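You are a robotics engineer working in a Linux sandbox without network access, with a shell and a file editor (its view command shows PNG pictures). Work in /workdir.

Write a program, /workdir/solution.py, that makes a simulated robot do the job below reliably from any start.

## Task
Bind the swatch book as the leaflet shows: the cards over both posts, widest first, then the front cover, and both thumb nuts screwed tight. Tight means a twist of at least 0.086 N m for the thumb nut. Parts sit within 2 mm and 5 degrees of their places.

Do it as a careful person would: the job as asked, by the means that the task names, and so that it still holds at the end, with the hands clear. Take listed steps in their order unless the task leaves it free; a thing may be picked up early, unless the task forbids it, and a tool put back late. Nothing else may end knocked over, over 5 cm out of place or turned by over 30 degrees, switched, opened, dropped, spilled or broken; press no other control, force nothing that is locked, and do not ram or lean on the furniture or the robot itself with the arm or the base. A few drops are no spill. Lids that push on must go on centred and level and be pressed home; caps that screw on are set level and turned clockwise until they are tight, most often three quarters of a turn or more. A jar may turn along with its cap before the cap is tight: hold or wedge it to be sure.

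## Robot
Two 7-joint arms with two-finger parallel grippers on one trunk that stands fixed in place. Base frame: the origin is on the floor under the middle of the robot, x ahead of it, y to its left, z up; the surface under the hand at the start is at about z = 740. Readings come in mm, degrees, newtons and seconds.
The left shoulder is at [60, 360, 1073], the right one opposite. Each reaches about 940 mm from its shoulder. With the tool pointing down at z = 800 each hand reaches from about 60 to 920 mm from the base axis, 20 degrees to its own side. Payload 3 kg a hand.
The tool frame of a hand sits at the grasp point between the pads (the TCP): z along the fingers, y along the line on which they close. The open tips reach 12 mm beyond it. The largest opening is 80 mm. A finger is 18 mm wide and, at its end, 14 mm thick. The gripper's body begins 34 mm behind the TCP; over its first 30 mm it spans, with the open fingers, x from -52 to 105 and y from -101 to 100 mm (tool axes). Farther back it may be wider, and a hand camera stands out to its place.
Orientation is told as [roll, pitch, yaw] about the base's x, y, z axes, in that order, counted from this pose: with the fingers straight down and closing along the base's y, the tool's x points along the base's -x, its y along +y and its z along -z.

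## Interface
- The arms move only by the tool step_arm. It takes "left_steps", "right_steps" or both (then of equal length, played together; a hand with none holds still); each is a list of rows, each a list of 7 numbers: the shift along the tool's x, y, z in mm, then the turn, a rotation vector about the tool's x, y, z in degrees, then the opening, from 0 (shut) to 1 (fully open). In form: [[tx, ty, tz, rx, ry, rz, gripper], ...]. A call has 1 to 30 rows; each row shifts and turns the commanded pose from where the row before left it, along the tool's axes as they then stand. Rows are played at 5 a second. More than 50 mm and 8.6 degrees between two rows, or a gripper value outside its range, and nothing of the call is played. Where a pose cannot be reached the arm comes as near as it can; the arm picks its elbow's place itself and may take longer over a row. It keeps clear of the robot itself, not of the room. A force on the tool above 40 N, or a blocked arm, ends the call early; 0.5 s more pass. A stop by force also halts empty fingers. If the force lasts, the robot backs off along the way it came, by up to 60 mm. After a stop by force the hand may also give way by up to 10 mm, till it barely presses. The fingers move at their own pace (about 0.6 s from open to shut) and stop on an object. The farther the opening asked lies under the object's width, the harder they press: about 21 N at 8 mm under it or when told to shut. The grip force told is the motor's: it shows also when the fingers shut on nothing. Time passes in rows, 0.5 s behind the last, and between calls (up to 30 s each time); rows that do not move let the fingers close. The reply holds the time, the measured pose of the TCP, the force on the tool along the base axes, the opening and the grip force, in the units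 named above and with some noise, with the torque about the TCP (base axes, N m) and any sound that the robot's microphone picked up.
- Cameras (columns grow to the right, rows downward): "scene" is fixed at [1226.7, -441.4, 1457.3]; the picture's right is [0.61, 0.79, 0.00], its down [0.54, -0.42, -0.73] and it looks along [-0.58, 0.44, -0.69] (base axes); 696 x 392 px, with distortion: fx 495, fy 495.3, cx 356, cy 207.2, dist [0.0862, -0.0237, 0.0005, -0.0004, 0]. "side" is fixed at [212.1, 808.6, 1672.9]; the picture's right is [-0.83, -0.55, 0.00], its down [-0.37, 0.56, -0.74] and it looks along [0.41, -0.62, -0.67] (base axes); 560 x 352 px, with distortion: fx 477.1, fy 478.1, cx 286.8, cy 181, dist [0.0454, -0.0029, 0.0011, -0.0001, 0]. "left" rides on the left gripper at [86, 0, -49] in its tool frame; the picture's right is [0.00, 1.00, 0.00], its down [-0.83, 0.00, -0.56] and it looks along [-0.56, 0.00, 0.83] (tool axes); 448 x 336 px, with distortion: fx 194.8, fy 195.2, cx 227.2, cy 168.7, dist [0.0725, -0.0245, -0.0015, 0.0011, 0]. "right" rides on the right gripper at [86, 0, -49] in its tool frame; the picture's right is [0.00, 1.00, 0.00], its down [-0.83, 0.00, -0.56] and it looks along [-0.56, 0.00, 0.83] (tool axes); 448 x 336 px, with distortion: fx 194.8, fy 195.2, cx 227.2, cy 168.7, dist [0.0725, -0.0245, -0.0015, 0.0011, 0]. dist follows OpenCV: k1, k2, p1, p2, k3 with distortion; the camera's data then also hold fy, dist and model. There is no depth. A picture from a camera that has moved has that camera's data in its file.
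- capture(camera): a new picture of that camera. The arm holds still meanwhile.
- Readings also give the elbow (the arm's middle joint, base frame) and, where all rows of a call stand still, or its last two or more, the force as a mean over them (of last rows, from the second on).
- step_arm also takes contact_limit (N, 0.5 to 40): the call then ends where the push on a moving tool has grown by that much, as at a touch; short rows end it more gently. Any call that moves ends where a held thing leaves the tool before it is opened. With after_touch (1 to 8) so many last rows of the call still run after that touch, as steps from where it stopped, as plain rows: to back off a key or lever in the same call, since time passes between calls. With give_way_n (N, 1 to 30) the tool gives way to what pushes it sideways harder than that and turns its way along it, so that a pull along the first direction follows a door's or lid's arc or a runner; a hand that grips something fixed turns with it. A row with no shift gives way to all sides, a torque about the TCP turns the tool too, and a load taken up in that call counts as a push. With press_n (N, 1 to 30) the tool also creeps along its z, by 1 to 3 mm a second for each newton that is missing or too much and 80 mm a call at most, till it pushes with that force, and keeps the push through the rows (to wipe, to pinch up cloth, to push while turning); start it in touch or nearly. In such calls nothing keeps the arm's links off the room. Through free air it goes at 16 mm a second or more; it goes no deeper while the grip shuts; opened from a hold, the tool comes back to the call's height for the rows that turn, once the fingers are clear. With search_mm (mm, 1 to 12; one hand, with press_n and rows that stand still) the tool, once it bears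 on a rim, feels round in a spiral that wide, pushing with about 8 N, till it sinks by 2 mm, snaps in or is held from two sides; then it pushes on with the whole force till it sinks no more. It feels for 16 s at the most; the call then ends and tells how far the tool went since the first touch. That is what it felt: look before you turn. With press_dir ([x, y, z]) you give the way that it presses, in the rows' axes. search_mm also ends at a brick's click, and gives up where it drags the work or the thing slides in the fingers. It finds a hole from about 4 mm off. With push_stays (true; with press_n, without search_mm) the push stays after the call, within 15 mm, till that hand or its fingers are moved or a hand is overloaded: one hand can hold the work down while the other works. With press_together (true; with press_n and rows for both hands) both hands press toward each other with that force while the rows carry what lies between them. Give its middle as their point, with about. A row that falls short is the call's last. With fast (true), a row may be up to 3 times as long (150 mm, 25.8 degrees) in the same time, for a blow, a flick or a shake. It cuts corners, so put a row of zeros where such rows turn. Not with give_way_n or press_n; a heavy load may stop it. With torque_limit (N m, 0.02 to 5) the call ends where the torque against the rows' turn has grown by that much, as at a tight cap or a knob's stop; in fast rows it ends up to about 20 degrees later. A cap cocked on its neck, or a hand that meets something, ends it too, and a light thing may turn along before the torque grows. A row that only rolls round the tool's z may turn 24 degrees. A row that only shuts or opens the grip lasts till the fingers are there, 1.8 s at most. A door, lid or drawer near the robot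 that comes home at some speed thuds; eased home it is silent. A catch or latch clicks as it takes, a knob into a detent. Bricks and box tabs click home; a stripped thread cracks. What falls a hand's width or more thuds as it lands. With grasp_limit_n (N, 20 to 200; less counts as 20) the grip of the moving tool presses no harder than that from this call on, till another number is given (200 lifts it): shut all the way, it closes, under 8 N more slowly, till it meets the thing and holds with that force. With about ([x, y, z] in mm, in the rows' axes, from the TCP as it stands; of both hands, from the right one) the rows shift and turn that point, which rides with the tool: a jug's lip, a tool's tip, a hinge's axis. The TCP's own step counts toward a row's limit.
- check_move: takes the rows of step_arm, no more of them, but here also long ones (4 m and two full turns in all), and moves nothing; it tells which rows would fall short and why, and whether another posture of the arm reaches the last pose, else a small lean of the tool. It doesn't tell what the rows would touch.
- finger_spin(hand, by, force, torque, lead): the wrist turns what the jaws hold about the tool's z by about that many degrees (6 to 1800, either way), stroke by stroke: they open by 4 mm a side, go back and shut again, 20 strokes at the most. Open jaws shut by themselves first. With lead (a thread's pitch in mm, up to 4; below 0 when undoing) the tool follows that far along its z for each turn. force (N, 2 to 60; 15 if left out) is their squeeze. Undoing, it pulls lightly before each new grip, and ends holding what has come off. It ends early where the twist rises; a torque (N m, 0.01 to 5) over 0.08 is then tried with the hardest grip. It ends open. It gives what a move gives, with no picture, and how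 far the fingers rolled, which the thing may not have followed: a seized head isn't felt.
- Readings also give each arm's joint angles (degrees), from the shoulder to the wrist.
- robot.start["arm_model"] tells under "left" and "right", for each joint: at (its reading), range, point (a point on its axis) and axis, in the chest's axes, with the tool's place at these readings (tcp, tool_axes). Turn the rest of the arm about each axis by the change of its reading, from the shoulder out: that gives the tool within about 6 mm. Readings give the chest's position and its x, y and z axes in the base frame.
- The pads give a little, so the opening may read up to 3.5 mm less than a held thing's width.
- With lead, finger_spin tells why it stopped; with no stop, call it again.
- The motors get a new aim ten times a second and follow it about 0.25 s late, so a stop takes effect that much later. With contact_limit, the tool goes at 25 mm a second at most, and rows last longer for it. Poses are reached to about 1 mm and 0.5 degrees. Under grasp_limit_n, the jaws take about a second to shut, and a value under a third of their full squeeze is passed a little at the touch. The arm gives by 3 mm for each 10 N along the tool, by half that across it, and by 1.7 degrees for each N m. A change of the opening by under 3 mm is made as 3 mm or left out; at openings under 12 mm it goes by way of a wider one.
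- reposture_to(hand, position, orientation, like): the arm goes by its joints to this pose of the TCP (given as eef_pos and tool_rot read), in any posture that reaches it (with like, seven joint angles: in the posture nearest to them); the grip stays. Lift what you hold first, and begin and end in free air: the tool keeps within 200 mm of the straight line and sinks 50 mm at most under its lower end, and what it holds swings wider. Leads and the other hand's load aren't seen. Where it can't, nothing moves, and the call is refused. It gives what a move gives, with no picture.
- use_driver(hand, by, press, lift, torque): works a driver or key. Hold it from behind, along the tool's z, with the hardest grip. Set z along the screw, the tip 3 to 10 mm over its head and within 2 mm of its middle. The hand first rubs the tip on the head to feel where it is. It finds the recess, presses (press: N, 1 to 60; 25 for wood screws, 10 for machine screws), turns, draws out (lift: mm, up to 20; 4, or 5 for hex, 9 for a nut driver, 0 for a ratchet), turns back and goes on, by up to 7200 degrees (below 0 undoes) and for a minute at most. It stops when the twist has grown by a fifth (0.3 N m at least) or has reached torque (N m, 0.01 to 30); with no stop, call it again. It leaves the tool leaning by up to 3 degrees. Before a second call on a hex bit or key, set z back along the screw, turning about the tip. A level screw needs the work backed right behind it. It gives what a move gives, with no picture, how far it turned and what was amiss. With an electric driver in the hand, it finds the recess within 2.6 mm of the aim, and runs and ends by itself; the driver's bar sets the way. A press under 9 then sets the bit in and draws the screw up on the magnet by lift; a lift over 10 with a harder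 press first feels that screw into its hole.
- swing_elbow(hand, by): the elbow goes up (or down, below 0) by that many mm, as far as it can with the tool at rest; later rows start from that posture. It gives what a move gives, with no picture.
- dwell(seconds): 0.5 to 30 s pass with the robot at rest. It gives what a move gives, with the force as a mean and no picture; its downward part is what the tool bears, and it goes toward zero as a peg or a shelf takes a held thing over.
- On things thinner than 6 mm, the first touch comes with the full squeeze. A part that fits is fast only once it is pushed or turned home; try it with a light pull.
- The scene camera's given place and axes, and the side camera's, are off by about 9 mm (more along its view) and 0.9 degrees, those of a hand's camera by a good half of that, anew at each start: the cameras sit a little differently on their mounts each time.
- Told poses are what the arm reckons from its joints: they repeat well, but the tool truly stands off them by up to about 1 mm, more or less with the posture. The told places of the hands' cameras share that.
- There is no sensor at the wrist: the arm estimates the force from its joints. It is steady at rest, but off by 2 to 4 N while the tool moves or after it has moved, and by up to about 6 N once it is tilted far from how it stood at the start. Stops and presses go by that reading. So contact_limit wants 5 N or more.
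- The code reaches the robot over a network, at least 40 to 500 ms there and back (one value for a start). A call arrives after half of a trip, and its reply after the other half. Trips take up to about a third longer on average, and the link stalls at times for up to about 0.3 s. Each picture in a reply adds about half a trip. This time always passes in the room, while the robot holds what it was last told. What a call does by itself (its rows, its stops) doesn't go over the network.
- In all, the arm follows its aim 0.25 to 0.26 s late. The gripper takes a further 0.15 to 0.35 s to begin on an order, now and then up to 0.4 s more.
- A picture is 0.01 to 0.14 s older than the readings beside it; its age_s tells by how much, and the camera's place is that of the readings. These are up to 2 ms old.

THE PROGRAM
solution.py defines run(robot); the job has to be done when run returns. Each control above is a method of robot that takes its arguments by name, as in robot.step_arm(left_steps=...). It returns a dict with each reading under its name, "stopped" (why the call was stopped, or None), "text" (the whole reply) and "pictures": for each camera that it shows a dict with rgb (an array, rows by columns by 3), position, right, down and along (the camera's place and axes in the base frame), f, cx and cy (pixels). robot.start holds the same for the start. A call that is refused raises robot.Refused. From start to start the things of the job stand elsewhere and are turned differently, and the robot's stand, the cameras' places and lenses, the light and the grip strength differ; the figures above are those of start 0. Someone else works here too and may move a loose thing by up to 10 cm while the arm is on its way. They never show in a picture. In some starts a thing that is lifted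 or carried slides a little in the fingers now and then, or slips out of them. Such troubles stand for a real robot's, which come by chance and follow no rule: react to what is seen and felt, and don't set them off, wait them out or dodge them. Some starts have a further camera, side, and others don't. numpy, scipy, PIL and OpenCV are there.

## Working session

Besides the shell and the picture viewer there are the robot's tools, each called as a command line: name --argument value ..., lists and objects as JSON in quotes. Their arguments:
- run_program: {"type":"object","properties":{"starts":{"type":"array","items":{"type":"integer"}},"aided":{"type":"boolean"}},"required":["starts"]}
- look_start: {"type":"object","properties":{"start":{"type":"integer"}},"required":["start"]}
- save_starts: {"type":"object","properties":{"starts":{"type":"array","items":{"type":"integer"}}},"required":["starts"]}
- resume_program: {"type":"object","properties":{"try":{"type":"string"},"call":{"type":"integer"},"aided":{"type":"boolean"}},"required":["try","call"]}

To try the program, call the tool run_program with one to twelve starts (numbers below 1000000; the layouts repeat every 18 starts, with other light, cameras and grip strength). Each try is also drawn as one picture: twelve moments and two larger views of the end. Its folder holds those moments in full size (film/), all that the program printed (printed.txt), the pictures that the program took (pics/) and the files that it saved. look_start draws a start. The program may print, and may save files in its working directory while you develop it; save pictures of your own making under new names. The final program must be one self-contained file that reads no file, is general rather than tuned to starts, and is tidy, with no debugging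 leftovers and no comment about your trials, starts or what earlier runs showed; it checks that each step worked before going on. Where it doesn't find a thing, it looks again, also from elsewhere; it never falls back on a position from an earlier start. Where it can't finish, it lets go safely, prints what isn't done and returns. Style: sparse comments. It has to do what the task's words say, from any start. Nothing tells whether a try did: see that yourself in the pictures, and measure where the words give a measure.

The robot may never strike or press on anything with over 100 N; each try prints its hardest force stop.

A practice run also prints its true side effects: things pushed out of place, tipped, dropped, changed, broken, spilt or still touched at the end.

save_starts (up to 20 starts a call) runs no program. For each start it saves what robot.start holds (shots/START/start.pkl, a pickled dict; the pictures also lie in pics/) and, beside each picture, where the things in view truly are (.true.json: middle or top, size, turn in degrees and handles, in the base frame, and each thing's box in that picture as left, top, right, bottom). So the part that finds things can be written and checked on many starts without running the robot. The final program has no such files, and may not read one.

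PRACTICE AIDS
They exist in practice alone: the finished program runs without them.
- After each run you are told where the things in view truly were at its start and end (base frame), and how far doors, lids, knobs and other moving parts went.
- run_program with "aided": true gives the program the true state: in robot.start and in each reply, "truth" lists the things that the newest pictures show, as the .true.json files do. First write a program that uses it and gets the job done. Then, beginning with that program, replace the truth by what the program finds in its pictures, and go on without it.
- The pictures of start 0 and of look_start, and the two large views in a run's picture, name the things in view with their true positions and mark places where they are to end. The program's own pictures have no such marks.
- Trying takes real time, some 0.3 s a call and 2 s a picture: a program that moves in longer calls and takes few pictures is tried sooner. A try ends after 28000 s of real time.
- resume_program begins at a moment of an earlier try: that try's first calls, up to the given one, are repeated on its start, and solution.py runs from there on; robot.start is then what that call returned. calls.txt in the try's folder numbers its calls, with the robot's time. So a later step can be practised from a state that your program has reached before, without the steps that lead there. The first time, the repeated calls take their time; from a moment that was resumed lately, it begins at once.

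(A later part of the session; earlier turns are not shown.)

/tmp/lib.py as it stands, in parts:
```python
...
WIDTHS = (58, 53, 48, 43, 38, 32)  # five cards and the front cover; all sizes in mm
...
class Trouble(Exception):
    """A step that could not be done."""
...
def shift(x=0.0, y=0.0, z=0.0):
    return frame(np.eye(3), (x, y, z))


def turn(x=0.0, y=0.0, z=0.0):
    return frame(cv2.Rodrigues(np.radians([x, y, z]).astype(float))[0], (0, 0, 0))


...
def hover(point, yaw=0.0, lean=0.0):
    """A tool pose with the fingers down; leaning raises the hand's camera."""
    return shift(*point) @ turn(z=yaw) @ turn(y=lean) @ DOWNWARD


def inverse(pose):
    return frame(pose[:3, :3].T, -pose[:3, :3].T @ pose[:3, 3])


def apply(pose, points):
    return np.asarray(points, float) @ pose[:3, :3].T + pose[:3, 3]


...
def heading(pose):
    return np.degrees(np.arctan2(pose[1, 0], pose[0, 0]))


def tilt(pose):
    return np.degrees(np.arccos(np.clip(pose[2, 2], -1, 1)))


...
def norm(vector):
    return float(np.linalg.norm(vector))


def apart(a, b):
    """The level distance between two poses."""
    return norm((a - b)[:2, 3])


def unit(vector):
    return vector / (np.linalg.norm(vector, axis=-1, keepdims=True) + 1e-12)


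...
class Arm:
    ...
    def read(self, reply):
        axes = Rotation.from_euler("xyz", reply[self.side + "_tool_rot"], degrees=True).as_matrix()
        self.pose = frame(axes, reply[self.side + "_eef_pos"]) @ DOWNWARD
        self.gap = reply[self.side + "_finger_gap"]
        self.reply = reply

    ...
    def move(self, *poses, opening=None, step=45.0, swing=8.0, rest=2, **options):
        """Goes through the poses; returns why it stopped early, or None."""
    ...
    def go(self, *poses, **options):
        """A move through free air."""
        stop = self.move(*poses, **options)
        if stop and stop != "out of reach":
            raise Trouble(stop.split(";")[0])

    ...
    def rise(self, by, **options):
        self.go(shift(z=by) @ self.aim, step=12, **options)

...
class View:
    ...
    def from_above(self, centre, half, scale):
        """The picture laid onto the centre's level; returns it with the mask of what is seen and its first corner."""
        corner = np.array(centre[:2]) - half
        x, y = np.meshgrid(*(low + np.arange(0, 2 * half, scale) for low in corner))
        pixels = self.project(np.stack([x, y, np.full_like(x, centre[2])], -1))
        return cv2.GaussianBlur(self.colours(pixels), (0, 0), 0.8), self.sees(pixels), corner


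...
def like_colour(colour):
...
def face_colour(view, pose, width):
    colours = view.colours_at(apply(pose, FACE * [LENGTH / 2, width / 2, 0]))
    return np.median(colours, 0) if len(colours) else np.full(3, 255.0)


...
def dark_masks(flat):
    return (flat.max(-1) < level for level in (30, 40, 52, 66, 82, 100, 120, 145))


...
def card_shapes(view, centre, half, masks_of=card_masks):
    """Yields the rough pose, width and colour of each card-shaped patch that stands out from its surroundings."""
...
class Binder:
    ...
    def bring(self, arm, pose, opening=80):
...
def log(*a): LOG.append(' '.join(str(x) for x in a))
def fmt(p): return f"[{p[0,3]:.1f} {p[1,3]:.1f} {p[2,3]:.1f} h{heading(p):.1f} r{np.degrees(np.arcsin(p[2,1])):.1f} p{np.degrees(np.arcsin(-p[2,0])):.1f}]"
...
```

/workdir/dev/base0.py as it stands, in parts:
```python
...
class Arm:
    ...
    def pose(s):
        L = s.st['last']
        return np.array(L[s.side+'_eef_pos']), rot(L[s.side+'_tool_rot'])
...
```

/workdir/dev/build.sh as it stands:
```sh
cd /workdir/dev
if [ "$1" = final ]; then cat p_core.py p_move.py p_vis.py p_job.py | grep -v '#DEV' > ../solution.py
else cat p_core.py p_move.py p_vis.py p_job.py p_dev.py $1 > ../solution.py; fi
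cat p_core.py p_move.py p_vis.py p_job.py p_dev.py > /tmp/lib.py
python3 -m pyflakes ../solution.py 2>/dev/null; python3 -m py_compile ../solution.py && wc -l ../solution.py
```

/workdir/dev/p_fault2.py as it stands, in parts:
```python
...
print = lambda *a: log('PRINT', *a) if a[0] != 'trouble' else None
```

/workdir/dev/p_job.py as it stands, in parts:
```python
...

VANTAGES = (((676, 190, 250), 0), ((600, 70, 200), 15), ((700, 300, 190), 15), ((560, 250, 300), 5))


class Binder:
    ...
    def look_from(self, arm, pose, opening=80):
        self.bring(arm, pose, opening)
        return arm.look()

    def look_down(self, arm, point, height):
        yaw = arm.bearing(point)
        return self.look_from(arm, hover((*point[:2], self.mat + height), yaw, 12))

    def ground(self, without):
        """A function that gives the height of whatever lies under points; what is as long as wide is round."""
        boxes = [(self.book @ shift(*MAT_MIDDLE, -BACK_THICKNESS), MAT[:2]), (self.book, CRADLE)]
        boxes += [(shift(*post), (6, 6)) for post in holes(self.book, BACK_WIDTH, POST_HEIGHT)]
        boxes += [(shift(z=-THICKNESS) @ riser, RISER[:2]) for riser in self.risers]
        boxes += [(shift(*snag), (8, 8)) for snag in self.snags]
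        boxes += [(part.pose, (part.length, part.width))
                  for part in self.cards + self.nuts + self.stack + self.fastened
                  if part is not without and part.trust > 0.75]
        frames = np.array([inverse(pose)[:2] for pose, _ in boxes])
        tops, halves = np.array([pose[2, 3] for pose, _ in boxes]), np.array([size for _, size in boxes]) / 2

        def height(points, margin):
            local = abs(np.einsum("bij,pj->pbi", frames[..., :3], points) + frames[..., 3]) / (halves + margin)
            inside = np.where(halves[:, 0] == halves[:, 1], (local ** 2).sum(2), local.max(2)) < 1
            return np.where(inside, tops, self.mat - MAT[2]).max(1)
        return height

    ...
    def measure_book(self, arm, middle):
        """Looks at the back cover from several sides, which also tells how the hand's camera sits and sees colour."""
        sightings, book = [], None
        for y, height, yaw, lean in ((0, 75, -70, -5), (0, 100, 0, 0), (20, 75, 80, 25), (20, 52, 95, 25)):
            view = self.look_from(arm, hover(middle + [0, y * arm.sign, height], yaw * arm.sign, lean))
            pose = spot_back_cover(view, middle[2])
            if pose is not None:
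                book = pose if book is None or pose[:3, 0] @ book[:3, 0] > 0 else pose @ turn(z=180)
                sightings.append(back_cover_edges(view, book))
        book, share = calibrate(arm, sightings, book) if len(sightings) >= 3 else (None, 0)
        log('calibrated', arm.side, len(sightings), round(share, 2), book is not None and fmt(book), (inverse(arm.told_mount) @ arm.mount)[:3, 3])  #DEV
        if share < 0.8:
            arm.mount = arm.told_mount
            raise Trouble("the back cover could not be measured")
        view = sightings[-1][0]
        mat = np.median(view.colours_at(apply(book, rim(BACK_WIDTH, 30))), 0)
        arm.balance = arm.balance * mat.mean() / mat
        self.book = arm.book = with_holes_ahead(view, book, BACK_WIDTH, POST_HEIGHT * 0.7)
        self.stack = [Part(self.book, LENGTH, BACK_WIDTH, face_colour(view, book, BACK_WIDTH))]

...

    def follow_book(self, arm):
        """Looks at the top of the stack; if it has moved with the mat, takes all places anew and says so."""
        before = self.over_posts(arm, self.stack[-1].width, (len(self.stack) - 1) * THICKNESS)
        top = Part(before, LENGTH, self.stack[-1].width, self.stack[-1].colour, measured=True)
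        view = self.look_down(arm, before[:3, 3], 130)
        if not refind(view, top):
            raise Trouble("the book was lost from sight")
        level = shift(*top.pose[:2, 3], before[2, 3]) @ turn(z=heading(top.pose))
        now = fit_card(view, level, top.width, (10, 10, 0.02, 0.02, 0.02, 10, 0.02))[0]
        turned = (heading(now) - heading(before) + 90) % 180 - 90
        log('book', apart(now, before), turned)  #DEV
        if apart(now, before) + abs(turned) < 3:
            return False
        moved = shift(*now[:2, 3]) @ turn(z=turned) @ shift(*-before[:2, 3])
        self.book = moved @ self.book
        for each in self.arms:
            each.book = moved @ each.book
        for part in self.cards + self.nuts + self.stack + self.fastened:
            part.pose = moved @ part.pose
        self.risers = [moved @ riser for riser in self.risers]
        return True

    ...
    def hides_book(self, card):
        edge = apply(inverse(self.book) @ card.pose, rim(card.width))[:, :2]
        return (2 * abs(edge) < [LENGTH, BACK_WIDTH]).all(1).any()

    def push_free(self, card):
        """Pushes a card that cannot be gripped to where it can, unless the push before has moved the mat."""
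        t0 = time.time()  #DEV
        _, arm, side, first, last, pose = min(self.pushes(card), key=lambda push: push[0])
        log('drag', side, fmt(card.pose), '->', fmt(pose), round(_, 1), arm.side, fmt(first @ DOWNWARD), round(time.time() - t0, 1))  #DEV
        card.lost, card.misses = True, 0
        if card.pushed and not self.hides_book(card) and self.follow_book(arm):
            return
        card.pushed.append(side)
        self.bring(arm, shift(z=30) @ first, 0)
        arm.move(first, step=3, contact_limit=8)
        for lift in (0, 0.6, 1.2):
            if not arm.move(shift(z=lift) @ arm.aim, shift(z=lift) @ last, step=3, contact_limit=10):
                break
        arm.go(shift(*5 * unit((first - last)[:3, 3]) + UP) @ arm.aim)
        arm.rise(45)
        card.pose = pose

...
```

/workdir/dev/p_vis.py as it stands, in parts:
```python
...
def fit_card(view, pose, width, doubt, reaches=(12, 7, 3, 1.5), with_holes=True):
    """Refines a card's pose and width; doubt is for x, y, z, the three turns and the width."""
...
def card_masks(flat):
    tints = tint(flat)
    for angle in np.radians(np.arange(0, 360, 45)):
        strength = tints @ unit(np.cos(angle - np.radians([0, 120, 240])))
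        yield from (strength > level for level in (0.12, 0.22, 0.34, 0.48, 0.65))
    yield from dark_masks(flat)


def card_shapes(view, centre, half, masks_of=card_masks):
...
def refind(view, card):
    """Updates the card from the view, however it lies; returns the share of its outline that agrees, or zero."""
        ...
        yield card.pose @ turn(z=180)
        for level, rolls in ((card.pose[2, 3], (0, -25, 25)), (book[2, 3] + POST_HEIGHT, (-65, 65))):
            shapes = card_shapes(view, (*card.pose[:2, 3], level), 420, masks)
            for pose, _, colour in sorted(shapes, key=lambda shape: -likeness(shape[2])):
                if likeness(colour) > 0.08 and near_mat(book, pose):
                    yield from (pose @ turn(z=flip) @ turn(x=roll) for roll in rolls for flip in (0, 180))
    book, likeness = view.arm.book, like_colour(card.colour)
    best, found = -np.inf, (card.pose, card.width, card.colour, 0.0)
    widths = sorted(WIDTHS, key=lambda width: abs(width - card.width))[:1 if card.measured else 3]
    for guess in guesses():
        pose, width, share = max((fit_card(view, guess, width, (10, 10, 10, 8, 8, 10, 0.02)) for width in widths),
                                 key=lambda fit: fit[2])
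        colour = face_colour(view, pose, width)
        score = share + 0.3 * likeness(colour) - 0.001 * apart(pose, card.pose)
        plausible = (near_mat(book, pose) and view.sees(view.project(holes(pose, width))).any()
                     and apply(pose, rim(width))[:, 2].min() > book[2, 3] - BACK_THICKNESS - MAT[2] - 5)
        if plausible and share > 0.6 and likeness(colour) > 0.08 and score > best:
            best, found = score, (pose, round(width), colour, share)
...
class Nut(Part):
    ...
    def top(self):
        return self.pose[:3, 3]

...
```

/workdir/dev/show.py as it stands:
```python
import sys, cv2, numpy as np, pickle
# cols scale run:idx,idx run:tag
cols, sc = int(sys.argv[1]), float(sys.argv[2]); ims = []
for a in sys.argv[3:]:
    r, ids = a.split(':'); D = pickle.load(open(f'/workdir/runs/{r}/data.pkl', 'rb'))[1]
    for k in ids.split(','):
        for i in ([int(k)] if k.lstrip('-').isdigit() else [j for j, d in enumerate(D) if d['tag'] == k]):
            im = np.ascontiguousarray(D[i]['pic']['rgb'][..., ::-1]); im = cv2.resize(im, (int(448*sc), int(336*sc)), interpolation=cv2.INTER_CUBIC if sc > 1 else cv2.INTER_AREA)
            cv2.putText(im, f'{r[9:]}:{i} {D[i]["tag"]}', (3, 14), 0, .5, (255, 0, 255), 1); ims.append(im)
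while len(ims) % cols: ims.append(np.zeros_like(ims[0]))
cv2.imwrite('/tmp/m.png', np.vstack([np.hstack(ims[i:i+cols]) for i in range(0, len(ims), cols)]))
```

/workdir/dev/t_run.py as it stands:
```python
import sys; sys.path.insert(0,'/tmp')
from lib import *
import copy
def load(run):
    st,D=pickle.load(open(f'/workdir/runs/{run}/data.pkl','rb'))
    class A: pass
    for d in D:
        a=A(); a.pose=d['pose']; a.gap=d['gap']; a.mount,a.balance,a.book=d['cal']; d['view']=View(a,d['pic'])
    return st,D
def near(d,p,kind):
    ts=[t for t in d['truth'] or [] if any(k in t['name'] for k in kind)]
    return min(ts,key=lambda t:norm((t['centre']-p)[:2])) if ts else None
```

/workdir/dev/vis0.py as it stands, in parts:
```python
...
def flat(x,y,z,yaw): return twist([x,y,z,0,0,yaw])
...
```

```bash
cd /workdir && grep -nE '^(TROUBLE|drag|DRAGGED|PRINT [TN]|book|refind|# |==|stock)' runs/039_start93/log.txt | cut -c1-190 | awk '/book/{n++} {l[NR]=$0} /book/&&n==1{f=NR} /book/{e=NR} END{for(i=f-22;i<=e+3;i++) print l[i]}'
```

```text
1:== find_book ()
4:# 0 overview
7:# 1 overview
9:# 2 measure_book
11:# 3 measure_book
13:# 4 measure_book
15:# 5 measure_book
19:# 6 measure_book
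21:# 7 measure_book
23:# 8 measure_book
25:# 9 measure_book
27:stock [('[615.2 244.0 757.0 h-89.6 r-0.0 p0.2]', 53, 1.0), ('[805.6 244.8 756.9 h-89.6 r-0.0 p0.1]', 47, 1.0), ('[712.1 -165.7 756.4 h-0.5 r-0.1 p0.3]', 38, 1.0), ('[709.9 -345.9 756.5 h-
28:== bind_card (58,)
32:# 10 reach_card
33:refind 1.28 ('[710.3 -255.8 756.5 h-0.5 r0.4 p-0.3]', 58.0, 1.0)
41:# 11 held_card
47:TROUBLE INJECTED 58 [([709.0, -295.0, 747.0], 0.0, 0)]
51:== bind_card (58,)
53:# 12 look_down
54:refind 1.19 ('[710.0 -294.7 749.7 h-0.8 r-0.4 p0.6]', 58.0, 1.0)
57:# 13 reach_card
58:refind 1.05 ('[709.0 -295.6 747.6 h-0.8 r0.4 p0.6]', 58.0, 1.0)
61:# 14 reach_card
62:refind 1.05 ('[708.9 -295.4 748.3 h-0.7 r1.0 p0.2]', 58.0, 1.0)
65:# 15 reach_card
66:refind 1.12 ('[709.0 -295.2 748.0 h-0.8 r-0.4 p0.4]', 58.0, 1.0)
69:drag 0 [709.0 -295.2 748.0 h-0.8 r-0.4 p0.4] -> [601.0 -293.7 752.5 h-0.8 r0.0 p-5.2] -1.7 right [806.0 -296.6 759.1 h89.2 r0.0 p-0.0] 1.4
76:DRAGGED [([601.0, -294.0, 747.0], 0.0, 0)]
78:# 16 look_down
79:refind 1.27 ('[602.0 -294.0 748.7 h-0.9 r-0.0 p-0.1]', 58.0, 1.0)
82:# 17 reach_card
83:refind 1.18 ('[600.2 -293.7 747.6 h-0.9 r-2.1 p0.4]', 58.0, 1.0)
86:drag 1 [600.2 -293.7 747.6 h-0.9 r-2.1 p0.4] -> [603.0 -307.2 754.6 h-0.9 r0.0 p-8.3] -4.8 right [597.2 -244.6 760.2 h179.1 r0.0 p-8.0] 1.6
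88:# 18 look_down
89:refind 0.71 ('[704.2 202.8 775.6 h90.7 r-76.5 p-4.9]', 58.0, 0.95)
90:book 199.68535422872506 -1.9959730696085103
91:DRAGGED [([601.0, -294.0, 747.0], 0.0, 0)]
93:# 19 look_down
94:refind 0.93 ('[601.8 -296.3 745.5 h-0.7 r-0.2 p-0.5]', 58.0, 1.0)
97:# 20 reach_card
98:refind 1.25 ('[601.7 -294.0 748.0 h-0.9 r0.1 p-0.3]', 58.0, 1.0)
104:TROUBLE something is in the way of the fingers
107:== bind_card (58,)
110:# 21 reach_card
111:refind 1.27 ('[601.5 -294.0 748.4 h-0.8 r-0.1 p-0.1]', 58.0, 1.0)
119:TROUBLE something is in the way of the fingers
122:== bind_card (58,)
125:# 22 reach_card
126:refind 1.25 ('[601.4 -294.4 747.9 h-1.1 r0.4 p-0.7]', 58.0, 1.0)
129:drag 3 [601.4 -294.4 747.9 h-1.1 r0.4 p-0.7] -> [601.6 -282.4 743.0 h-1.1 r0.0 p-0.0] 16.0 right [593.5 -345.2 754.2 h178.9 r0.0 p-8.0] 1.4
131:# 23 look_down
132:refind 0.93 ('[728.9 -5.1 763.1 h-90.5 r-0.1 p0.3]', 58.0, 1.0)
133:book 200.45068132835343 -0.8997799285391608
134:DRAGGED [([601.0, -294.0, 747.0], 0.0, 0)]
136:# 24 look_down
137:refind 1.05 ('[603.5 -292.9 748.7 h-1.3 r-3.4 p-1.1]', 58.0, 1.0)
141:# 25 reach_card
142:refind 1.21 ('[600.6 -294.0 747.8 h-1.0 r0.2 p0.1]', 58.0, 1.0)
145:drag 1 [600.6 -294.0 747.8 h-1.0 r0.2 p0.1] -> [603.2 -316.6 756.9 h-1.0 r-0.7 p-8.0] -4.6 right [597.7 -241.9 760.2 h179.0 r0.0 p-8.0] 1.8
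147:# 26 look_down
148:refind -inf ('[740.3 -6.2 750.0 h-93.4 r0.0 p-0.0]', 64.0, 1.0)
149:TROUBLE the book was lost from sight
151:== bind_card (58,)
153:# 27 look_down
154:refind 1.24 ('[602.0 -294.2 748.6 h-1.0 r0.2 p-0.2]', 58.0, 1.0)
157:# 28 reach_card
158:refind 1.23 ('[600.6 -294.1 747.7 h-1.0 r0.5 p0.2]', 58.0, 1.0)
161:drag 1 [600.6 -294.1 747.7 h-1.0 r0.5 p0.2] -> [603.2 -316.6 756.9 h-1.0 r-0.7 p-8.0] -4.6 right [597.8 -242.0 760.2 h179.0 r0.0 p-8.0] 1.7
163:# 29 look_down
164:refind 0.9 ('[735.7 -3.0 762.4 h-92.9 r3.8 p-10.7]', 58.0, 1.0)
165:book 2.088220108949162 2.90457833694785
166:DRAGGED [([601.0, -294.0, 747.0], 0.0, 0)]
168:# 30 look_down
169:refind 1.23 ('[602.0 -293.8 748.5 h-1.0 r-0.4 p-0.2]', 58.0, 1.0)
172:# 31 reach_card
173:refind 1.25 ('[600.7 -294.1 747.7 h-1.0 r0.4 p0.2]', 58.0, 1.0)
176:drag 0 [600.7 -294.1 747.7 h-1.0 r0.4 p0.2] -> [595.7 -294.0 752.1 h-1.0 r-0.0 p-5.2] -3.9 right [700.7 -295.8 759.1 h89.0 r0.0 p-0.0] 1.3
178:# 32 look_down
179:refind -inf ('[738.3 -5.6 750.0 h-90.5 r0.0 p-0.0]', 64.0, 1.0)
180:TROUBLE the book was lost from sight
182:== bind_card (58,)
184:# 33 look_down
185:refind 1.23 ('[601.8 -294.0 748.8 h-1.0 r-0.1 p-0.1]', 58.0, 1.0)
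188:# 34 reach_card
189:refind 1.2 ('[600.5 -294.1 747.7 h-1.0 r0.7 p0.1]', 58.0, 1.0)
192:drag 0 [600.5 -294.1 747.7 h-1.0 r0.7 p0.1] -> [595.6 -294.0 752.1 h-1.0 r-0.0 p-5.2] -3.9 right [700.5 -295.8 759.1 h89.0 r0.0 p-0.0] 1.3
195:# 35 look_down
196:refind 0.91 ('[736.1 -3.2 760.5 h-92.7 r3.6 p-9.3]', 58.0, 1.0)
197:book 0.13264849226761835 -0.05934238593903274
203:DRAGGED [([595.0, -293.0, 747.0], -1.0, 0)]
205:# 36 look_down
206:refind 1.27 ('[596.0 -293.3 748.6 h-1.4 r-0.1 p-0.1]', 58.0, 1.0)
209:# 37 reach_card
210:refind 1.26 ('[594.6 -293.3 747.9 h-1.5 r-0.2 p0.5]', 58.0, 1.0)
220:# 38 held_card
224:# 39 held_card
230:# 40 held_card
234:# 41 held_card
240:# 42 held_card
245:# 43 bind_card
246:refind 1.16 ('[743.3 -4.9 753.4 h-90.5 r0.1 p-0.6]', 58.0, 1.0)
248:== bind_card (53,)
252:# 44 reach_card
253:refind 1.3 ('[615.0 244.9 756.9 h-89.8 r0.4 p-0.1]', 53.0, 0.99)
263:# 45 held_card
269:TROUBLE INJECTED 53 [([601.0, 245.0, 754.0], -90.0, 15)]
273:== bind_card (53,)
275:# 46 look_down
276:refind 1.28 ('[600.2 244.7 756.3 h-89.5 r15.1 p-0.1]', 53.0, 0.93)
279:# 47 reach_card
280:refind 1.27 ('[600.7 245.0 755.6 h-89.6 r15.6 p0.0]', 53.0, 0.93)
283:drag 3 [600.7 245.0 755.6 h-89.6 r15.6 p0.0] -> [608.7 245.1 757.0 h-89.6 r0.0 p-0.0] -5.5 left [560.3 244.7 760.2 h-179.6 r0.0 p-8.0] 1.8
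291:DRAGGED [([610.0, 245.0, 755.0], -89.0, 0)]
294:# 48 look_down
295:refind 1.27 ('[611.1 244.8 756.9 h-89.2 r-1.2 p-0.4]', 53.0, 1.0)
298:# 49 reach_card
299:refind 1.29 ('[610.5 244.6 756.9 h-89.1 r-0.0 p0.1]', 53.0, 0.97)
309:# 50 held_card
313:# 51 held_card
318:# 52 held_card
323:# 53 bind_card
324:refind 1.23 ('[745.3 -5.2 755.5 h-89.9 r0.3 p0.0]', 53.0, 1.0)
326:== bind_card (48,)
329:# 54 reach_card
330:refind 1.3 ('[805.0 244.7 756.9 h-89.7 r0.3 p0.0]', 48.0, 1.0)
340:# 55 held_card
346:TROUBLE INJECTED 48 [([818.0, 245.0, 755.0], -90.0, 18)]
350:== bind_card (48,)
352:# 56 look_down
353:refind 1.27 ('[819.2 244.8 755.7 h-89.6 r-19.2 p-0.2]', 48.0, 1.0)
356:# 57 reach_card
357:refind 1.3 ('[818.0 244.0 756.1 h-89.6 r-17.4 p0.1]', 48.0, 1.0)
360:drag 1 [818.0 244.0 756.1 h-89.6 r-17.4 p0.1] -> [806.0 243.9 756.9 h-89.6 r0.0 p0.0] -5.4 left [855.9 244.3 760.2 h0.4 r0.0 p-8.0] 1.7
366:DRAGGED [([806.0, 245.0, 755.0], -90.0, 0)]
368:# 58 look_down
369:refind 1.3 ('[806.7 244.1 756.4 h-89.8 r-1.4 p-0.1]', 48.0, 1.0)
372:# 59 reach_card
373:refind 1.3 ('[805.9 244.7 756.8 h-89.8 r0.1 p0.1]', 48.0, 1.0)
383:# 60 held_card
389:TROUBLE INJECTED 48 [([741.0, -18.0, 768.0], -90.0, 27)]
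392:== bind_card (48,)
395:# 61 look_down
396:refind 1.22 ('[741.1 -18.4 770.6 h-90.3 r17.9 p-0.0]', 48.0, 1.0)
399:# 62 reach_card
400:refind 1.3 ('[740.9 -18.2 769.1 h-90.2 r27.4 p0.2]', 48.0, 1.0)
403:drag 1 [740.9 -18.2 769.1 h-90.2 r27.4 p0.2] -> [727.6 -18.1 759.0 h-90.2 r-0.0 p-0.0] -2.4 right [775.7 -18.4 770.2 h-0.2 r0.0 p-8.0] 1.1
409:DRAGGED [([725.0, -18.0, 757.0], -92.0, 0)]
411:# 63 look_down
412:refind 1.29 ('[726.8 -18.3 758.5 h-92.1 r-2.2 p0.4]', 48.0, 1.0)
415:# 64 reach_card
416:refind 1.29 ('[725.7 -18.2 758.5 h-92.1 r0.6 p0.1]', 48.0, 1.0)
424:# 65 held_card
427:# 66 held_card
431:# 67 held_card
436:# 68 bind_card
437:refind 1.22 ('[748.6 -5.0 758.4 h-90.5 r-0.1 p0.3]', 48.0, 1.0)
439:== bind_card (43,)
442:# 69 reach_card
443:refind 1.3 ('[710.3 -349.9 756.6 h-0.7 r0.0 p-0.2]', 43.0, 1.0)
452:# 70 held_card
458:TROUBLE INJECTED 43 [([710.0, -366.0, 753.0], 0.0, 14)]
462:== bind_card (43,)
465:# 71 look_down
466:refind 1.3 ('[710.9 -366.8 754.3 h-0.5 r15.5 p0.1]', 43.0, 1.0)
470:# 72 reach_card
471:refind 1.22 ('[708.8 -366.3 753.7 h-0.6 r13.8 p-0.1]', 43.0, 1.0)
474:drag 3 [708.8 -366.3 753.7 h-0.6 r13.8 p-0.1] -> [709.0 -350.3 756.5 h-0.6 r-0.0 p-0.0] -5.4 right [708.4 -409.2 759.1 h-0.6 r0.0 p-0.0] 1.7
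480:DRAGGED [([711.0, -351.0, 755.0], -1.0, 0)]
482:# 73 look_down
483:refind 1.3 ('[711.2 -351.5 757.5 h-1.1 r0.6 p0.5]', 43.0, 1.0)
486:# 74 reach_card
487:refind 1.3 ('[711.1 -351.7 756.7 h-1.1 r0.3 p-0.1]', 43.0, 1.0)
495:# 75 held_card
499:# 76 held_card
503:# 77 held_card
508:# 78 bind_card
509:refind 1.25 ('[750.7 -4.8 761.8 h-91.2 r-0.1 p-0.1]', 43.0, 1.0)
511:== bind_card (38,)
516:# 79 reach_card
517:refind 1.27 ('[709.5 -165.4 756.9 h0.3 r-0.1 p-0.4]', 38.0, 1.0)
527:# 80 held_card
533:TROUBLE INJECTED 38 [([710.0, -150.0, 754.0], 0.0, 19)]
537:== bind_card (38,)
541:# 81 look_down
542:refind 1.22 ('[710.4 -149.1 754.4 h-0.5 r-19.7 p-0.1]', 38.0, 1.0)
545:# 82 reach_card
546:refind 1.26 ('[709.7 -149.8 754.6 h-0.6 r-19.3 p-0.0]', 38.0, 1.0)
549:drag 1 [709.7 -149.8 754.6 h-0.6 r-19.3 p-0.0] -> [709.5 -165.8 756.4 h-0.6 r-0.0 p-0.0] -5.4 right [710.1 -109.7 759.1 h-0.6 r0.0 p-0.0] 1.5
556:DRAGGED [([710.0, -164.0, 755.0], 0.0, 0)]
558:# 83 look_down
559:refind 1.29 ('[710.6 -164.5 756.7 h-0.8 r-0.2 p0.0]', 38.0, 1.0)
565:# 84 reach_card
566:refind 1.29 ('[709.6 -164.5 756.7 h-0.1 r-0.1 p-0.2]', 38.0, 1.0)
576:# 85 held_card
580:# 86 held_card
586:# 87 held_card
591:# 88 bind_card
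592:refind 1.22 ('[752.5 -5.6 764.5 h-89.8 r0.6 p-0.1]', 38.0, 1.0)
594:== bind_card (32,)
597:# 89 reach_card
598:refind 1.21 ('[710.1 245.0 756.7 h-89.8 r0.1 p-0.3]', 32.0, 1.0)
608:# 90 held_card
614:TROUBLE INJECTED 32 [([724.0, 245.0, 754.0], -90.0, 24)]
618:== bind_card (32,)
620:# 91 look_down
621:refind 1.3 ('[724.5 244.4 754.9 h-89.7 r-25.8 p0.1]', 32.0, 1.0)
624:# 92 reach_card
625:refind 1.29 ('[724.1 244.3 755.0 h-89.8 r-24.8 p0.0]', 32.0, 0.99)
628:drag 1 [724.1 244.3 755.0 h-89.8 r-24.8 p0.0] -> [712.1 244.2 759.1 h-89.8 r-0.0 p-0.0] -2.6 left [760.6 244.4 759.1 h-89.8 r0.0 p-0.0] 1.6
637:DRAGGED [([760.0, 303.0, 747.0], -92.0, 0)]
639:# 93 look_down
640:refind -inf ('[712.1 244.2 759.1 h-89.8 r-0.0 p-0.0]', 32.0, 1.0)
642:# 94 overview
645:# 95 overview
646:refind -inf ('[712.1 244.2 759.1 h-89.8 r-0.0 p-0.0]', 32.0, 1.0)
647:refind -inf ('[712.1 244.2 759.1 h-89.8 r-0.0 p-0.0]', 32.0, 1.0)
650:# 96 overview
653:# 97 overview
654:refind -inf ('[712.1 244.2 759.1 h-89.8 r-0.0 p-0.0]', 32.0, 1.0)
655:refind -inf ('[712.1 244.2 759.1 h-89.8 r-0.0 p-0.0]', 32.0, 1.0)
657:# 98 look_down
658:refind -inf ('[737.6 -5.7 750.0 h-89.7 r0.0 p-0.0]', 32.0, 1.0)
661:# 99 overview
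664:# 100 overview
665:refind 0.96 ('[761.0 303.6 747.5 h-92.2 r-0.5 p-0.3]', 32.0, 0.91)
668:# 101 look_down
669:refind 1.25 ('[760.7 302.5 748.2 h-92.0 r-1.1 p-0.3]', 32.0, 1.0)
672:# 102 reach_card
673:refind 1.21 ('[760.5 302.4 748.9 h-92.1 r-0.5 p0.0]', 32.0, 1.0)
681:# 103 held_card
685:# 104 held_card
689:# 105 held_card
694:# 106 bind_card
695:refind 1.21 ('[755.4 -5.3 767.4 h-89.9 r-0.4 p-0.0]', 32.0, 0.99)
697:== fasten_nut (0,)
698:== fasten_nut (1,)
699:== park ()
701:== park ()
702:PRINT The swatch book is bound.
```

```bash
cd /workdir && python3 dev/show.py 3 1.2 039_start93:92 039_start93:93 039_start93:94 039_start93:96 039_start93:99 039_start93:101 && sed -n 626,637p runs/039_start93/log.txt | cut -c1-220
```

```text
plan 280.6 left (7, 0, 0, 20, np.float64(9.912139300045343)) [ 3.46 -2.04] 1.4
threaded? [[-29.8, 249.9, -16.8], [-29.9, 249.9, -16.9]]
drag 1 [724.1 244.3 755.0 h-89.8 r-24.8 p0.0] -> [712.1 244.2 759.1 h-89.8 r-0.0 p-0.0] -2.6 left [760.6 244.4 759.1 h-89.8 r0.0 p-0.0] 1.6
   . l 831.7 [599.5, 378.7, 979.3] [0.0, -0.1, -0.1] e [-0.5 -1.3 -0.7] F [1.7, -0.2, 0.9] g 79.8 0.1 E [169, 396, 1379]
elbow 31.926631039095344
   . l 833.9 [600.2, 379.6, 980.0] [0.0, -0.1, -0.1] e [ 0.2 -0.4  0. ] F [1.3, 0.0, -0.6] g 79.8 0.0 E [170, 364, 1380]
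   . l 840.1 [760.5, 244.6, 788.9] [-0.3, -0.1, -89.9] e [-0.1  0.2 -0.2] F [2.2, 1.0, 0.2] g 0.0 18.7 E [357, 348, 1209]
   . l 843.1 [760.4, 244.1, 761.7] [-0.2, 0.0, -89.8] e [-0.2 -0.3  2.6] F [-2.1, 0.8, 6.2] g 0.0 19.0 E [364, 347, 1193]
   . l 845.6 [744.1, 243.8, 761.5] [0.1, -0.1, -89.8] e [ 2.  -0.5  2.4] F [4.6, 1.1, 4.9] g 0.0 19.2 E [358, 348, 1207]
   . l 846.8 [747.2, 243.9, 761.6] [-0.2, -0.1, -89.8] e [ 0.1 -0.4  1.5] F [-2.0, 0.8, 5.7] g 0.0 19.3 E [359, 348, 1204]
   . l 848.6 [747.3, 244.4, 804.4] [-0.1, -0.1, -89.8] e [ 0.2  0.1 -0.7] F [1.0, 0.4, -0.3] g 0.0 19.1 E [347, 351, 1229]
DRAGGED [([760.0, 303.0, 747.0], -92.0, 0)]
```

View /tmp/m.png

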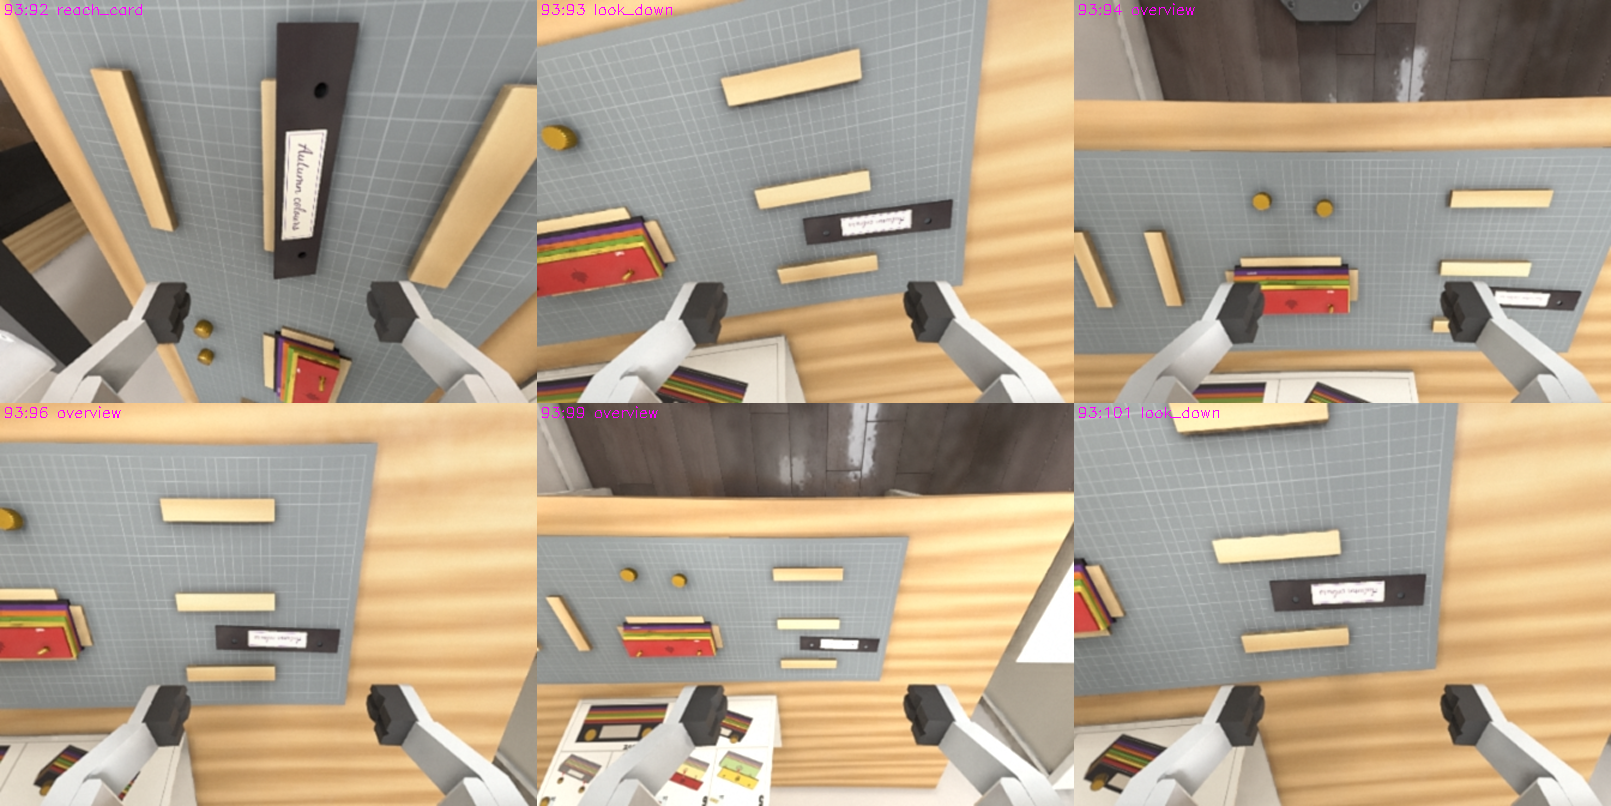

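```bash
cd /workdir && cat > dev/t_93.py <<'E'
import sys; sys.path.insert(0,'/workdir/dev')
from t_run import *
st,D=load('039_start93')
v=D[92]['view']; p=shift(724.1,244.3,755)@turn(z=-89.8)@turn(x=-24.8)
col=face_colour(v,p,32); print(col)
ims=[]
for i in (93,96):
    v=D[i]['view']; flat,seen,corner=v.from_above((760,300,759),100,2.0)
    print(face_colour(v,shift(760,303,749)@turn(z=-92),32), like_colour(col)(face_colour(v,shift(760,303,749)@turn(z=-92),32)))
    like=like_colour(col)(flat)
    row=[flat.astype(np.uint8)[...,::-1]]+[np.repeat((m*255).astype(np.uint8)[...,None],3,2) for m in [like>0.1,*list(dark_masks(flat))[4:]]]
    ims.append(np.hstack(row))
    print([(fmt(a),round(b)) for a,b,c in card_shapes(v,(760,300,759),100)])
cv2.imwrite('/tmp/m.png',cv2.resize(np.vstack(ims),None,fx=2.5,fy=2.5,interpolation=cv2.INTER_NEAREST))
E
python3 dev/t_93.py
```

```text
[61.83 53.12 53.31]
[72.81 64.47 65.03] 0.99142975
[]
[73.   64.09 64.88] 0.9924331
[]
```

View /tmp/m.png

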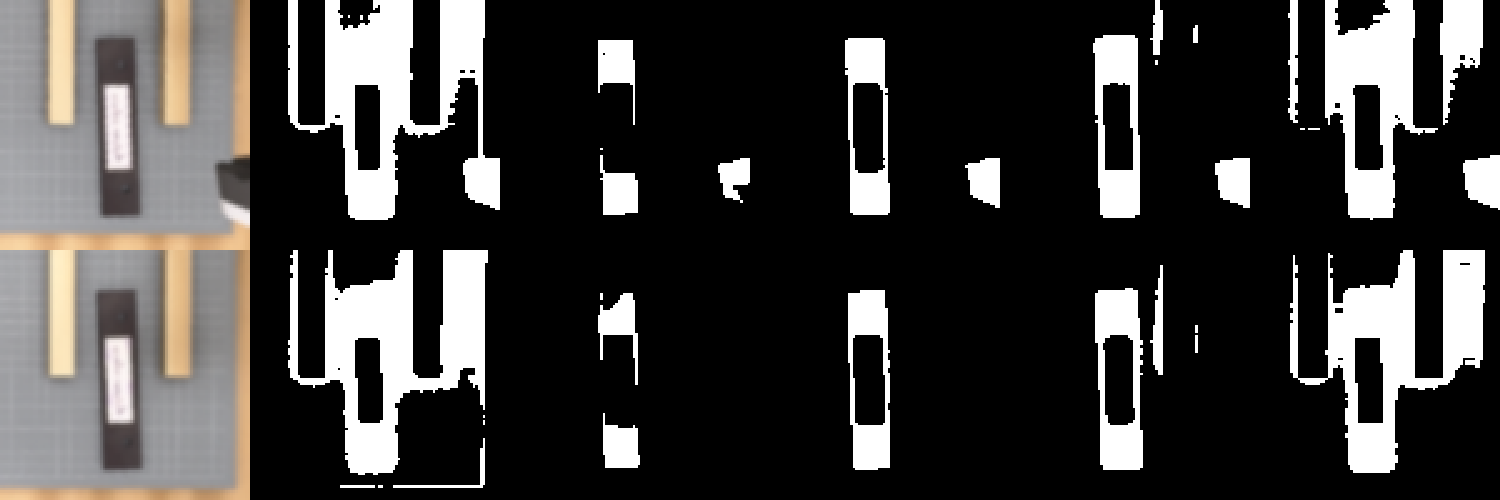

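```bash
cd /workdir && python3 - <<'E'
def sub(p,a,b):
    s=open(p).read(); assert s.count(a)==1,(p,a,s.count(a)); open(p,'w').write(s.replace(a,b))
V,J='dev/p_vis.py','dev/p_job.py'
sub(V,"""    yield from dark_masks(flat)

""","""    for mask in dark_masks(flat):
        gaps = ndimage.label(~mask)[0]
        yield from (mask, mask | (np.bincount(gaps.ravel())[gaps] < 700))  # the cover with its label filled in

""")
sub(V,"""    widths = sorted(WIDTHS, key=lambda width: abs(width - card.width))[:1 if card.measured else 3]
""","""    widths = [card.width] if card.measured else sorted(WIDTHS, key=lambda width: abs(width - card.width))[:3]
""")
sub(J,"""((560, 250, 300), 5))
""","""((560, 250, 300), 5))
BOOK_VIEWS = ((0, 75, -70, -5), (0, 100, 0, 0), (20, 75, 80, 25), (20, 52, 95, 25))  # aside, height, yaw, lean
""")
sub(J,"""    def ground(self, without):
""","""    def look_at_book(self, arm, middle, aside, height, yaw, lean):
        return self.look_from(arm, hover(middle + [0, aside * arm.sign, height], yaw * arm.sign, lean))

    def ground(self, without):
""")
sub(J,"""        for y, height, yaw, lean in ((0, 75, -70, -5), (0, 100, 0, 0), (20, 75, 80, 25), (20, 52, 95, 25)):
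            view = self.look_from(arm, hover(middle + [0, y * arm.sign, height], yaw * arm.sign, lean))
""","""        for vantage in BOOK_VIEWS:
            view = self.look_at_book(arm, middle, *vantage)
""")
sub(J,"""    def follow_book(self, arm):
""","""    def follow_book(self, arm, slack=3.0):
""")
sub(J,"""        view = self.look_down(arm, before[:3, 3], 130)
        if not refind(view, top):
            raise Trouble("the book was lost from sight")
        level = shift(*top.pose[:2, 3], before[2, 3]) @ turn(z=heading(top.pose))
        now = fit_card(view, level, top.width, (10, 10, 0.02, 0.02, 0.02, 10, 0.02))[0]
""","""        for vantage in BOOK_VIEWS[1::2]:
            view = self.look_at_book(arm, top.pose[:3, 3], *vantage)
            if not refind(view, top) or tilt(top.pose) > 12 or apart(top.pose, before) > 130:
                raise Trouble("the book was lost from sight")
            level = shift(*top.pose[:2, 3], before[2, 3]) @ turn(z=heading(top.pose))
            top.pose = now = fit_card(view, level, top.width, (10, 10, 0.02, 0.02, 0.02, 10, 0.02))[0]
""")
sub(J,"abs(turned) < 3:","abs(turned) < slack:")
sub(J,"""        if card.pushed and not self.hides_book(card) and self.follow_book(arm):
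            return
""","""        with contextlib.suppress(Trouble):
            if card.pushed and not self.hides_book(card) and self.follow_book(arm):
                return
""")
sub(J,"""                        self.follow_book(arm)
""","""                        self.follow_book(arm, slack=1)
""")
E
sh dev/build.sh && python3 dev/t_93.py; cat dev/t_ident.py; cat dev/t_vis.py | head -40; cat dev/p_fault.py
```

```text
1462 ../solution.py
[61.83 53.12 53.31]
[72.81 64.47 65.03] 0.99142975
[('[752.7 300.0 759.0 h88.5 r0.0 p-0.0]', 35)]
[73.   64.09 64.88] 0.9924331
[('[755.1 302.4 759.0 h87.7 r0.0 p-0.0]', 37)]
import os; os.environ['OMP_NUM_THREADS']='1'
from t_replay import *
from multiprocessing import Pool
OFF={58:(-30,-250),53:(-125,250),48:(65,250),43:(-30,-340),38:(-30,-160),32:(-30,250)}
def one(run):
    try: b,view=setup(run,140)
    except Exception as e: return [(run,'SETUP',repr(e))]
    ids=sorted(int(os.path.basename(f).split('_')[0]) for f in glob.glob(f'/workdir/runs/{run}/pics/*.png'))
    ids=[i for i in ids if i][10:]; out=[]
    for w,o in OFF.items():
        c=min(b.cards,key=lambda c:norm(c.pose[:2,3]-b.book[:2,3]-o))
        for i in ids:
            v=view(i)
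            if apart(v.tool,c.pose)<45 and 40<v.tool[2,3]-c.pose[2,3]<70: break
        else: out.append((run,'NOVIEW',w)); continue
        w0=c.width; d=copy.deepcopy(c); s=refind(v,d)
        other=max(fit_card(v,p,k,(10,10,10,8,8,10,.02))[2] for k in WIDTHS if k!=w and abs(k-w)<7 for p in (c.pose,c.pose@turn(z=180)))
        out.append((run,w,d.width,round(w0,1),round(s,2),round(other,2),round(tilt(d.pose),1),i))
    return out
if __name__=='__main__':
    runs=[os.path.basename(r) for k in ('026','029','032','034') for r in sorted(glob.glob(f'/workdir/runs/{k}_*'))]
    R=sum(Pool(4).map(one,runs),[])
    print([r for r in R if isinstance(r[1],str)]); R=[r for r in R if not isinstance(r[1],str)]
    print(len(R),'wrong',[r for r in R if r[1]!=r[2]])
    for w in WIDTHS:
        A=np.array([r[3:7] for r in R if r[1]==w],float); print(w,'rough',A[:,0].min(),A[:,0].max(),'share min',A[:,1].min(),'other max',A[:,2].max(),'margin',round((A[:,1]-A[:,2]).min(),2),'tilt max',A[:,3].max())
    for r in sorted(R,key=lambda r:r[4]-r[5])[:6]: print(*r)
import sys; sys.path.insert(0,'/tmp')
from lib import *
W={'purple':58,'orange':53,'green':48,'yellow':43,'red':38,'front':32}
def load(run):
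    st,D=pickle.load(open(f'/workdir/runs/{run}/data.pkl','rb'))
    class R: start=st
    arms={s:Arm(R,s) for s in('left','right')}
    for d in D:
        a=arms[d['side']]; a.pose=d['pose']; a.gap=d['gap']; d['view']=View(a,d['pic'])
    return st,D,arms
def cal(st,D,arms,verbose=True):
    bc=np.array([t for t in st['truth'] if t['name']=='back cover'][0]['centre'])-[0,0,11]
    found=[spot_back_cover(d['view'],750) for d in D if d['tag']=='survey']
    if verbose: print('spot',[None if f is None else (f[:3,3]-bc).round(0) for f in found])
    for a in arms.values():
        cs=[d for d in D if d['tag']=='calib' and d['side']==a.side]; V=[]; S=[]
        book=spot_back_cover(cs[1]['view'],750)
        for d in [cs[1],cs[0]]+cs[2:]:
            V.append(d['view']); p=spot_back_cover(d['view'],750)
            if p is None: print('none'); continue
            if p[:3,0]@book[:3,0]<0: p=p@turn(z=180)
            S.append(back_cover_edges(d['view'],p))
        book,sh=calibrate(a,S,book); print([len(x[1]) for x in S],end='')
        a.book=with_holes_ahead(V[2],book,64,15)
        mat=np.median(np.vstack([v.colours_at(apply(book,np.c_[RIM[:,:2]*[105,62],np.zeros(len(RIM))])) for v in V]),0); a.balance=(mat.mean()/mat).astype(np.float32)
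        off=inverse(a.told_mount)@a.mount
        if verbose: print(' ',a.side,(book[:3,3]-bc).round(1),round(heading(a.book),2),round(sh,2),off[:3,3].round(1),turn_of(off).round(1),mat.round())
if __name__=='__main__':
    for s in (0,1,2,5,6,9):
        t=time.time(); st,D,arms=load(f'010_start{s}'); cal(st,D,arms); print(time.time()-t)
        pickle.dump({k:(a.mount,a.balance,a.book) for k,a in arms.items()},open(f'/tmp/cal{s}.pkl','wb'))
_go = Arm.go; _drops = {}; _rng = np.random.default_rng(int(time.time()))
MAX_CARD, MAX_NUT = 0, 2
def _faulty(self, *poses, **o):
    if self.load and len(poses) > 4:
        key = (self.load.width, _end[0])
        if _drops.get(key, 0) < (MAX_NUT if self.load.width == NUT_WIDTH else MAX_CARD):
            _drops[key] = _drops.get(key, 0) + 1
            path = [self.aim, *poses]
            rows = [r for a, b in zip(path, poses) for r in self.rows(a, b, 20, 4) if norm(r) > 1]
            n = int(_rng.integers(2, len(rows) + 1)); n = min(n, 30)
            rows = [[*map(float, r), (self.opening if i < n - 2 else self.load.width + 5) / 80] for i, r in enumerate(rows[:n])]
            self.read(self.robot.step_arm(**{self.side + '_steps': rows})); self.aim = self.pose
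            self.move(shift(z=15) @ self.aim, opening=self.load.width + 5); self.move(opening=self.load.width - 8, rest=3)
            t = [t for t in self.robot.capture(camera=self.side).get('truth', []) if abs(t['size'][1] - self.load.width) < 1.5]
            t = sorted(t, key=lambda t: norm((t['centre'] - self.pose[:3, 3])[:2]))
            raise Trouble(f'INJECTED {[(x["centre"], x["yaw"], x["tilt"]) for x in t[:1]]}')
    return _go(self, *poses, **o)
Arm.go = _faulty
_end = [None]
class _Done(Exception): pass
def _skip(self, arm, top, lowest):
    start = shift(*top) @ nut_hold(arm.bearing(top) + 45)
    self.bring(arm, shift(z=25) @ start, NUT_WIDTH + 12); arm.settle(start); self.stroke(arm, top)
    log('PROBE loose', arm.meets_twist(TEST_TWIST), arm.reply['stopped']); arm.rise(25)
    self.fastened.append(Nut(top)); self.nuts = [n for n in self.nuts if norm(n.top - top) > 19]; raise _Done
print = lambda *a: log('PRINT', *a) if a[0] != 'trouble' else None
Binder.turn_nut = _skip
_fasten = Binder.fasten_nut
def fasten_nut(self, end):
    _end[0] = end
    try: _fasten(self, end)
    except _Done: pass
Binder.fasten_nut = fasten_nut
```

```bash
cd /workdir && time python3 dev/t_ident.py 2>&1 | tail -16 | cut -c1-200; cat > dev/p_fault4.py <<'E'
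_rng = np.random.default_rng(int(time.time())); _done = set()
def _true(self, arm):
    t = arm.robot.capture(camera='scene').get('truth', []) + arm.robot.capture(camera=arm.side).get('truth', [])
    return [(x['name'][:5], x['centre'], x['yaw']) for x in t if norm((x['centre'] - self.book[:3, 3])[:2]) < 60][:3]
def shove(self):
    arm = self.arms[1]
    riser = min(self.risers, key=lambda r: norm(apply(inverse(self.book), r[:3, 3])[:2] - [250, -30]))
    d = _rng.uniform(3, 22)
    if _rng.random() < 0.5: a, b = (-80, 0), (-71 + d, 0)
    else: s = _rng.choice([-1, 1]); a, b = (0, 34 * s), (0, (25 - d) * s)
    a, b = (hover((*riser[:2, 3] + p, self.mat + 14), 0, 0) for p in (a, b))
    self.bring(arm, shift(z=30) @ a, 0); arm.move(a, step=3, contact_limit=8); arm.move(b, step=2, contact_limit=25)
    arm.go(shift(*4 * unit((a - b)[:3, 3])) @ arm.aim); arm.rise(60)
    log('DRAGGED mat', round(d), _true(self, arm))
_bind = Binder.bind_card
def bind_card(self, width):
    if width not in _done:
        _done.add(width)
        if width in (58, 53):
            for arm in self.arms: self.follow_book(arm, 99)
        if width in (53, 38): shove(self)
    _bind(self, width)
Binder.bind_card = bind_card
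_follow = Binder.follow_book
def follow_book(self, arm, slack=3.0):
    r = _follow(self, arm, slack)
    if r: log('book now', fmt(arm.book), _true(self, arm))
    return r
Binder.follow_book = follow_book
_fasten = Binder.fasten_nut
def fasten_nut(self, end):
    if end not in _done:
        _done.add(end); shove(self)
    _fasten(self, end)
Binder.fasten_nut = fasten_nut
print = lambda *a: log('PRINT', *a)
E
sh dev/build.sh p_fault4.py
```

```text
[]
288 wrong []
58 rough 55.7 58.1 share min 0.96 other max 0.76 margin 0.22 tilt max 1.0
53 rough 52.5 53.4 share min 0.99 other max 0.81 margin 0.19 tilt max 0.8
48 rough 45.6 47.7 share min 0.98 other max 0.81 margin 0.19 tilt max 0.9
43 rough 41.1 43.7 share min 0.97 other max 0.79 margin 0.21 tilt max 0.9
38 rough 35.0 38.6 share min 0.92 other max 0.79 margin 0.19 tilt max 0.9
32 rough 31.4 38.3 share min 0.74 other max 0.8 margin 0.14 tilt max 2.1
034_start1010 32 32 32.1 0.74 0.6 2.0 148
029_start136 32 32 31.5 0.92 0.74 0.5 157
026_start111 32 32 31.9 0.83 0.64 0.4 149
029_start140 32 32 33.6 0.96 0.77 0.3 279
032_start152 48 48 46.5 1.0 0.81 0.4 88
032_start153 53 53 52.8 1.0 0.81 0.2 55
1498 ../solution.py
real	1m32.137s
user	2m57.709s
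sys	0m4.352s
```

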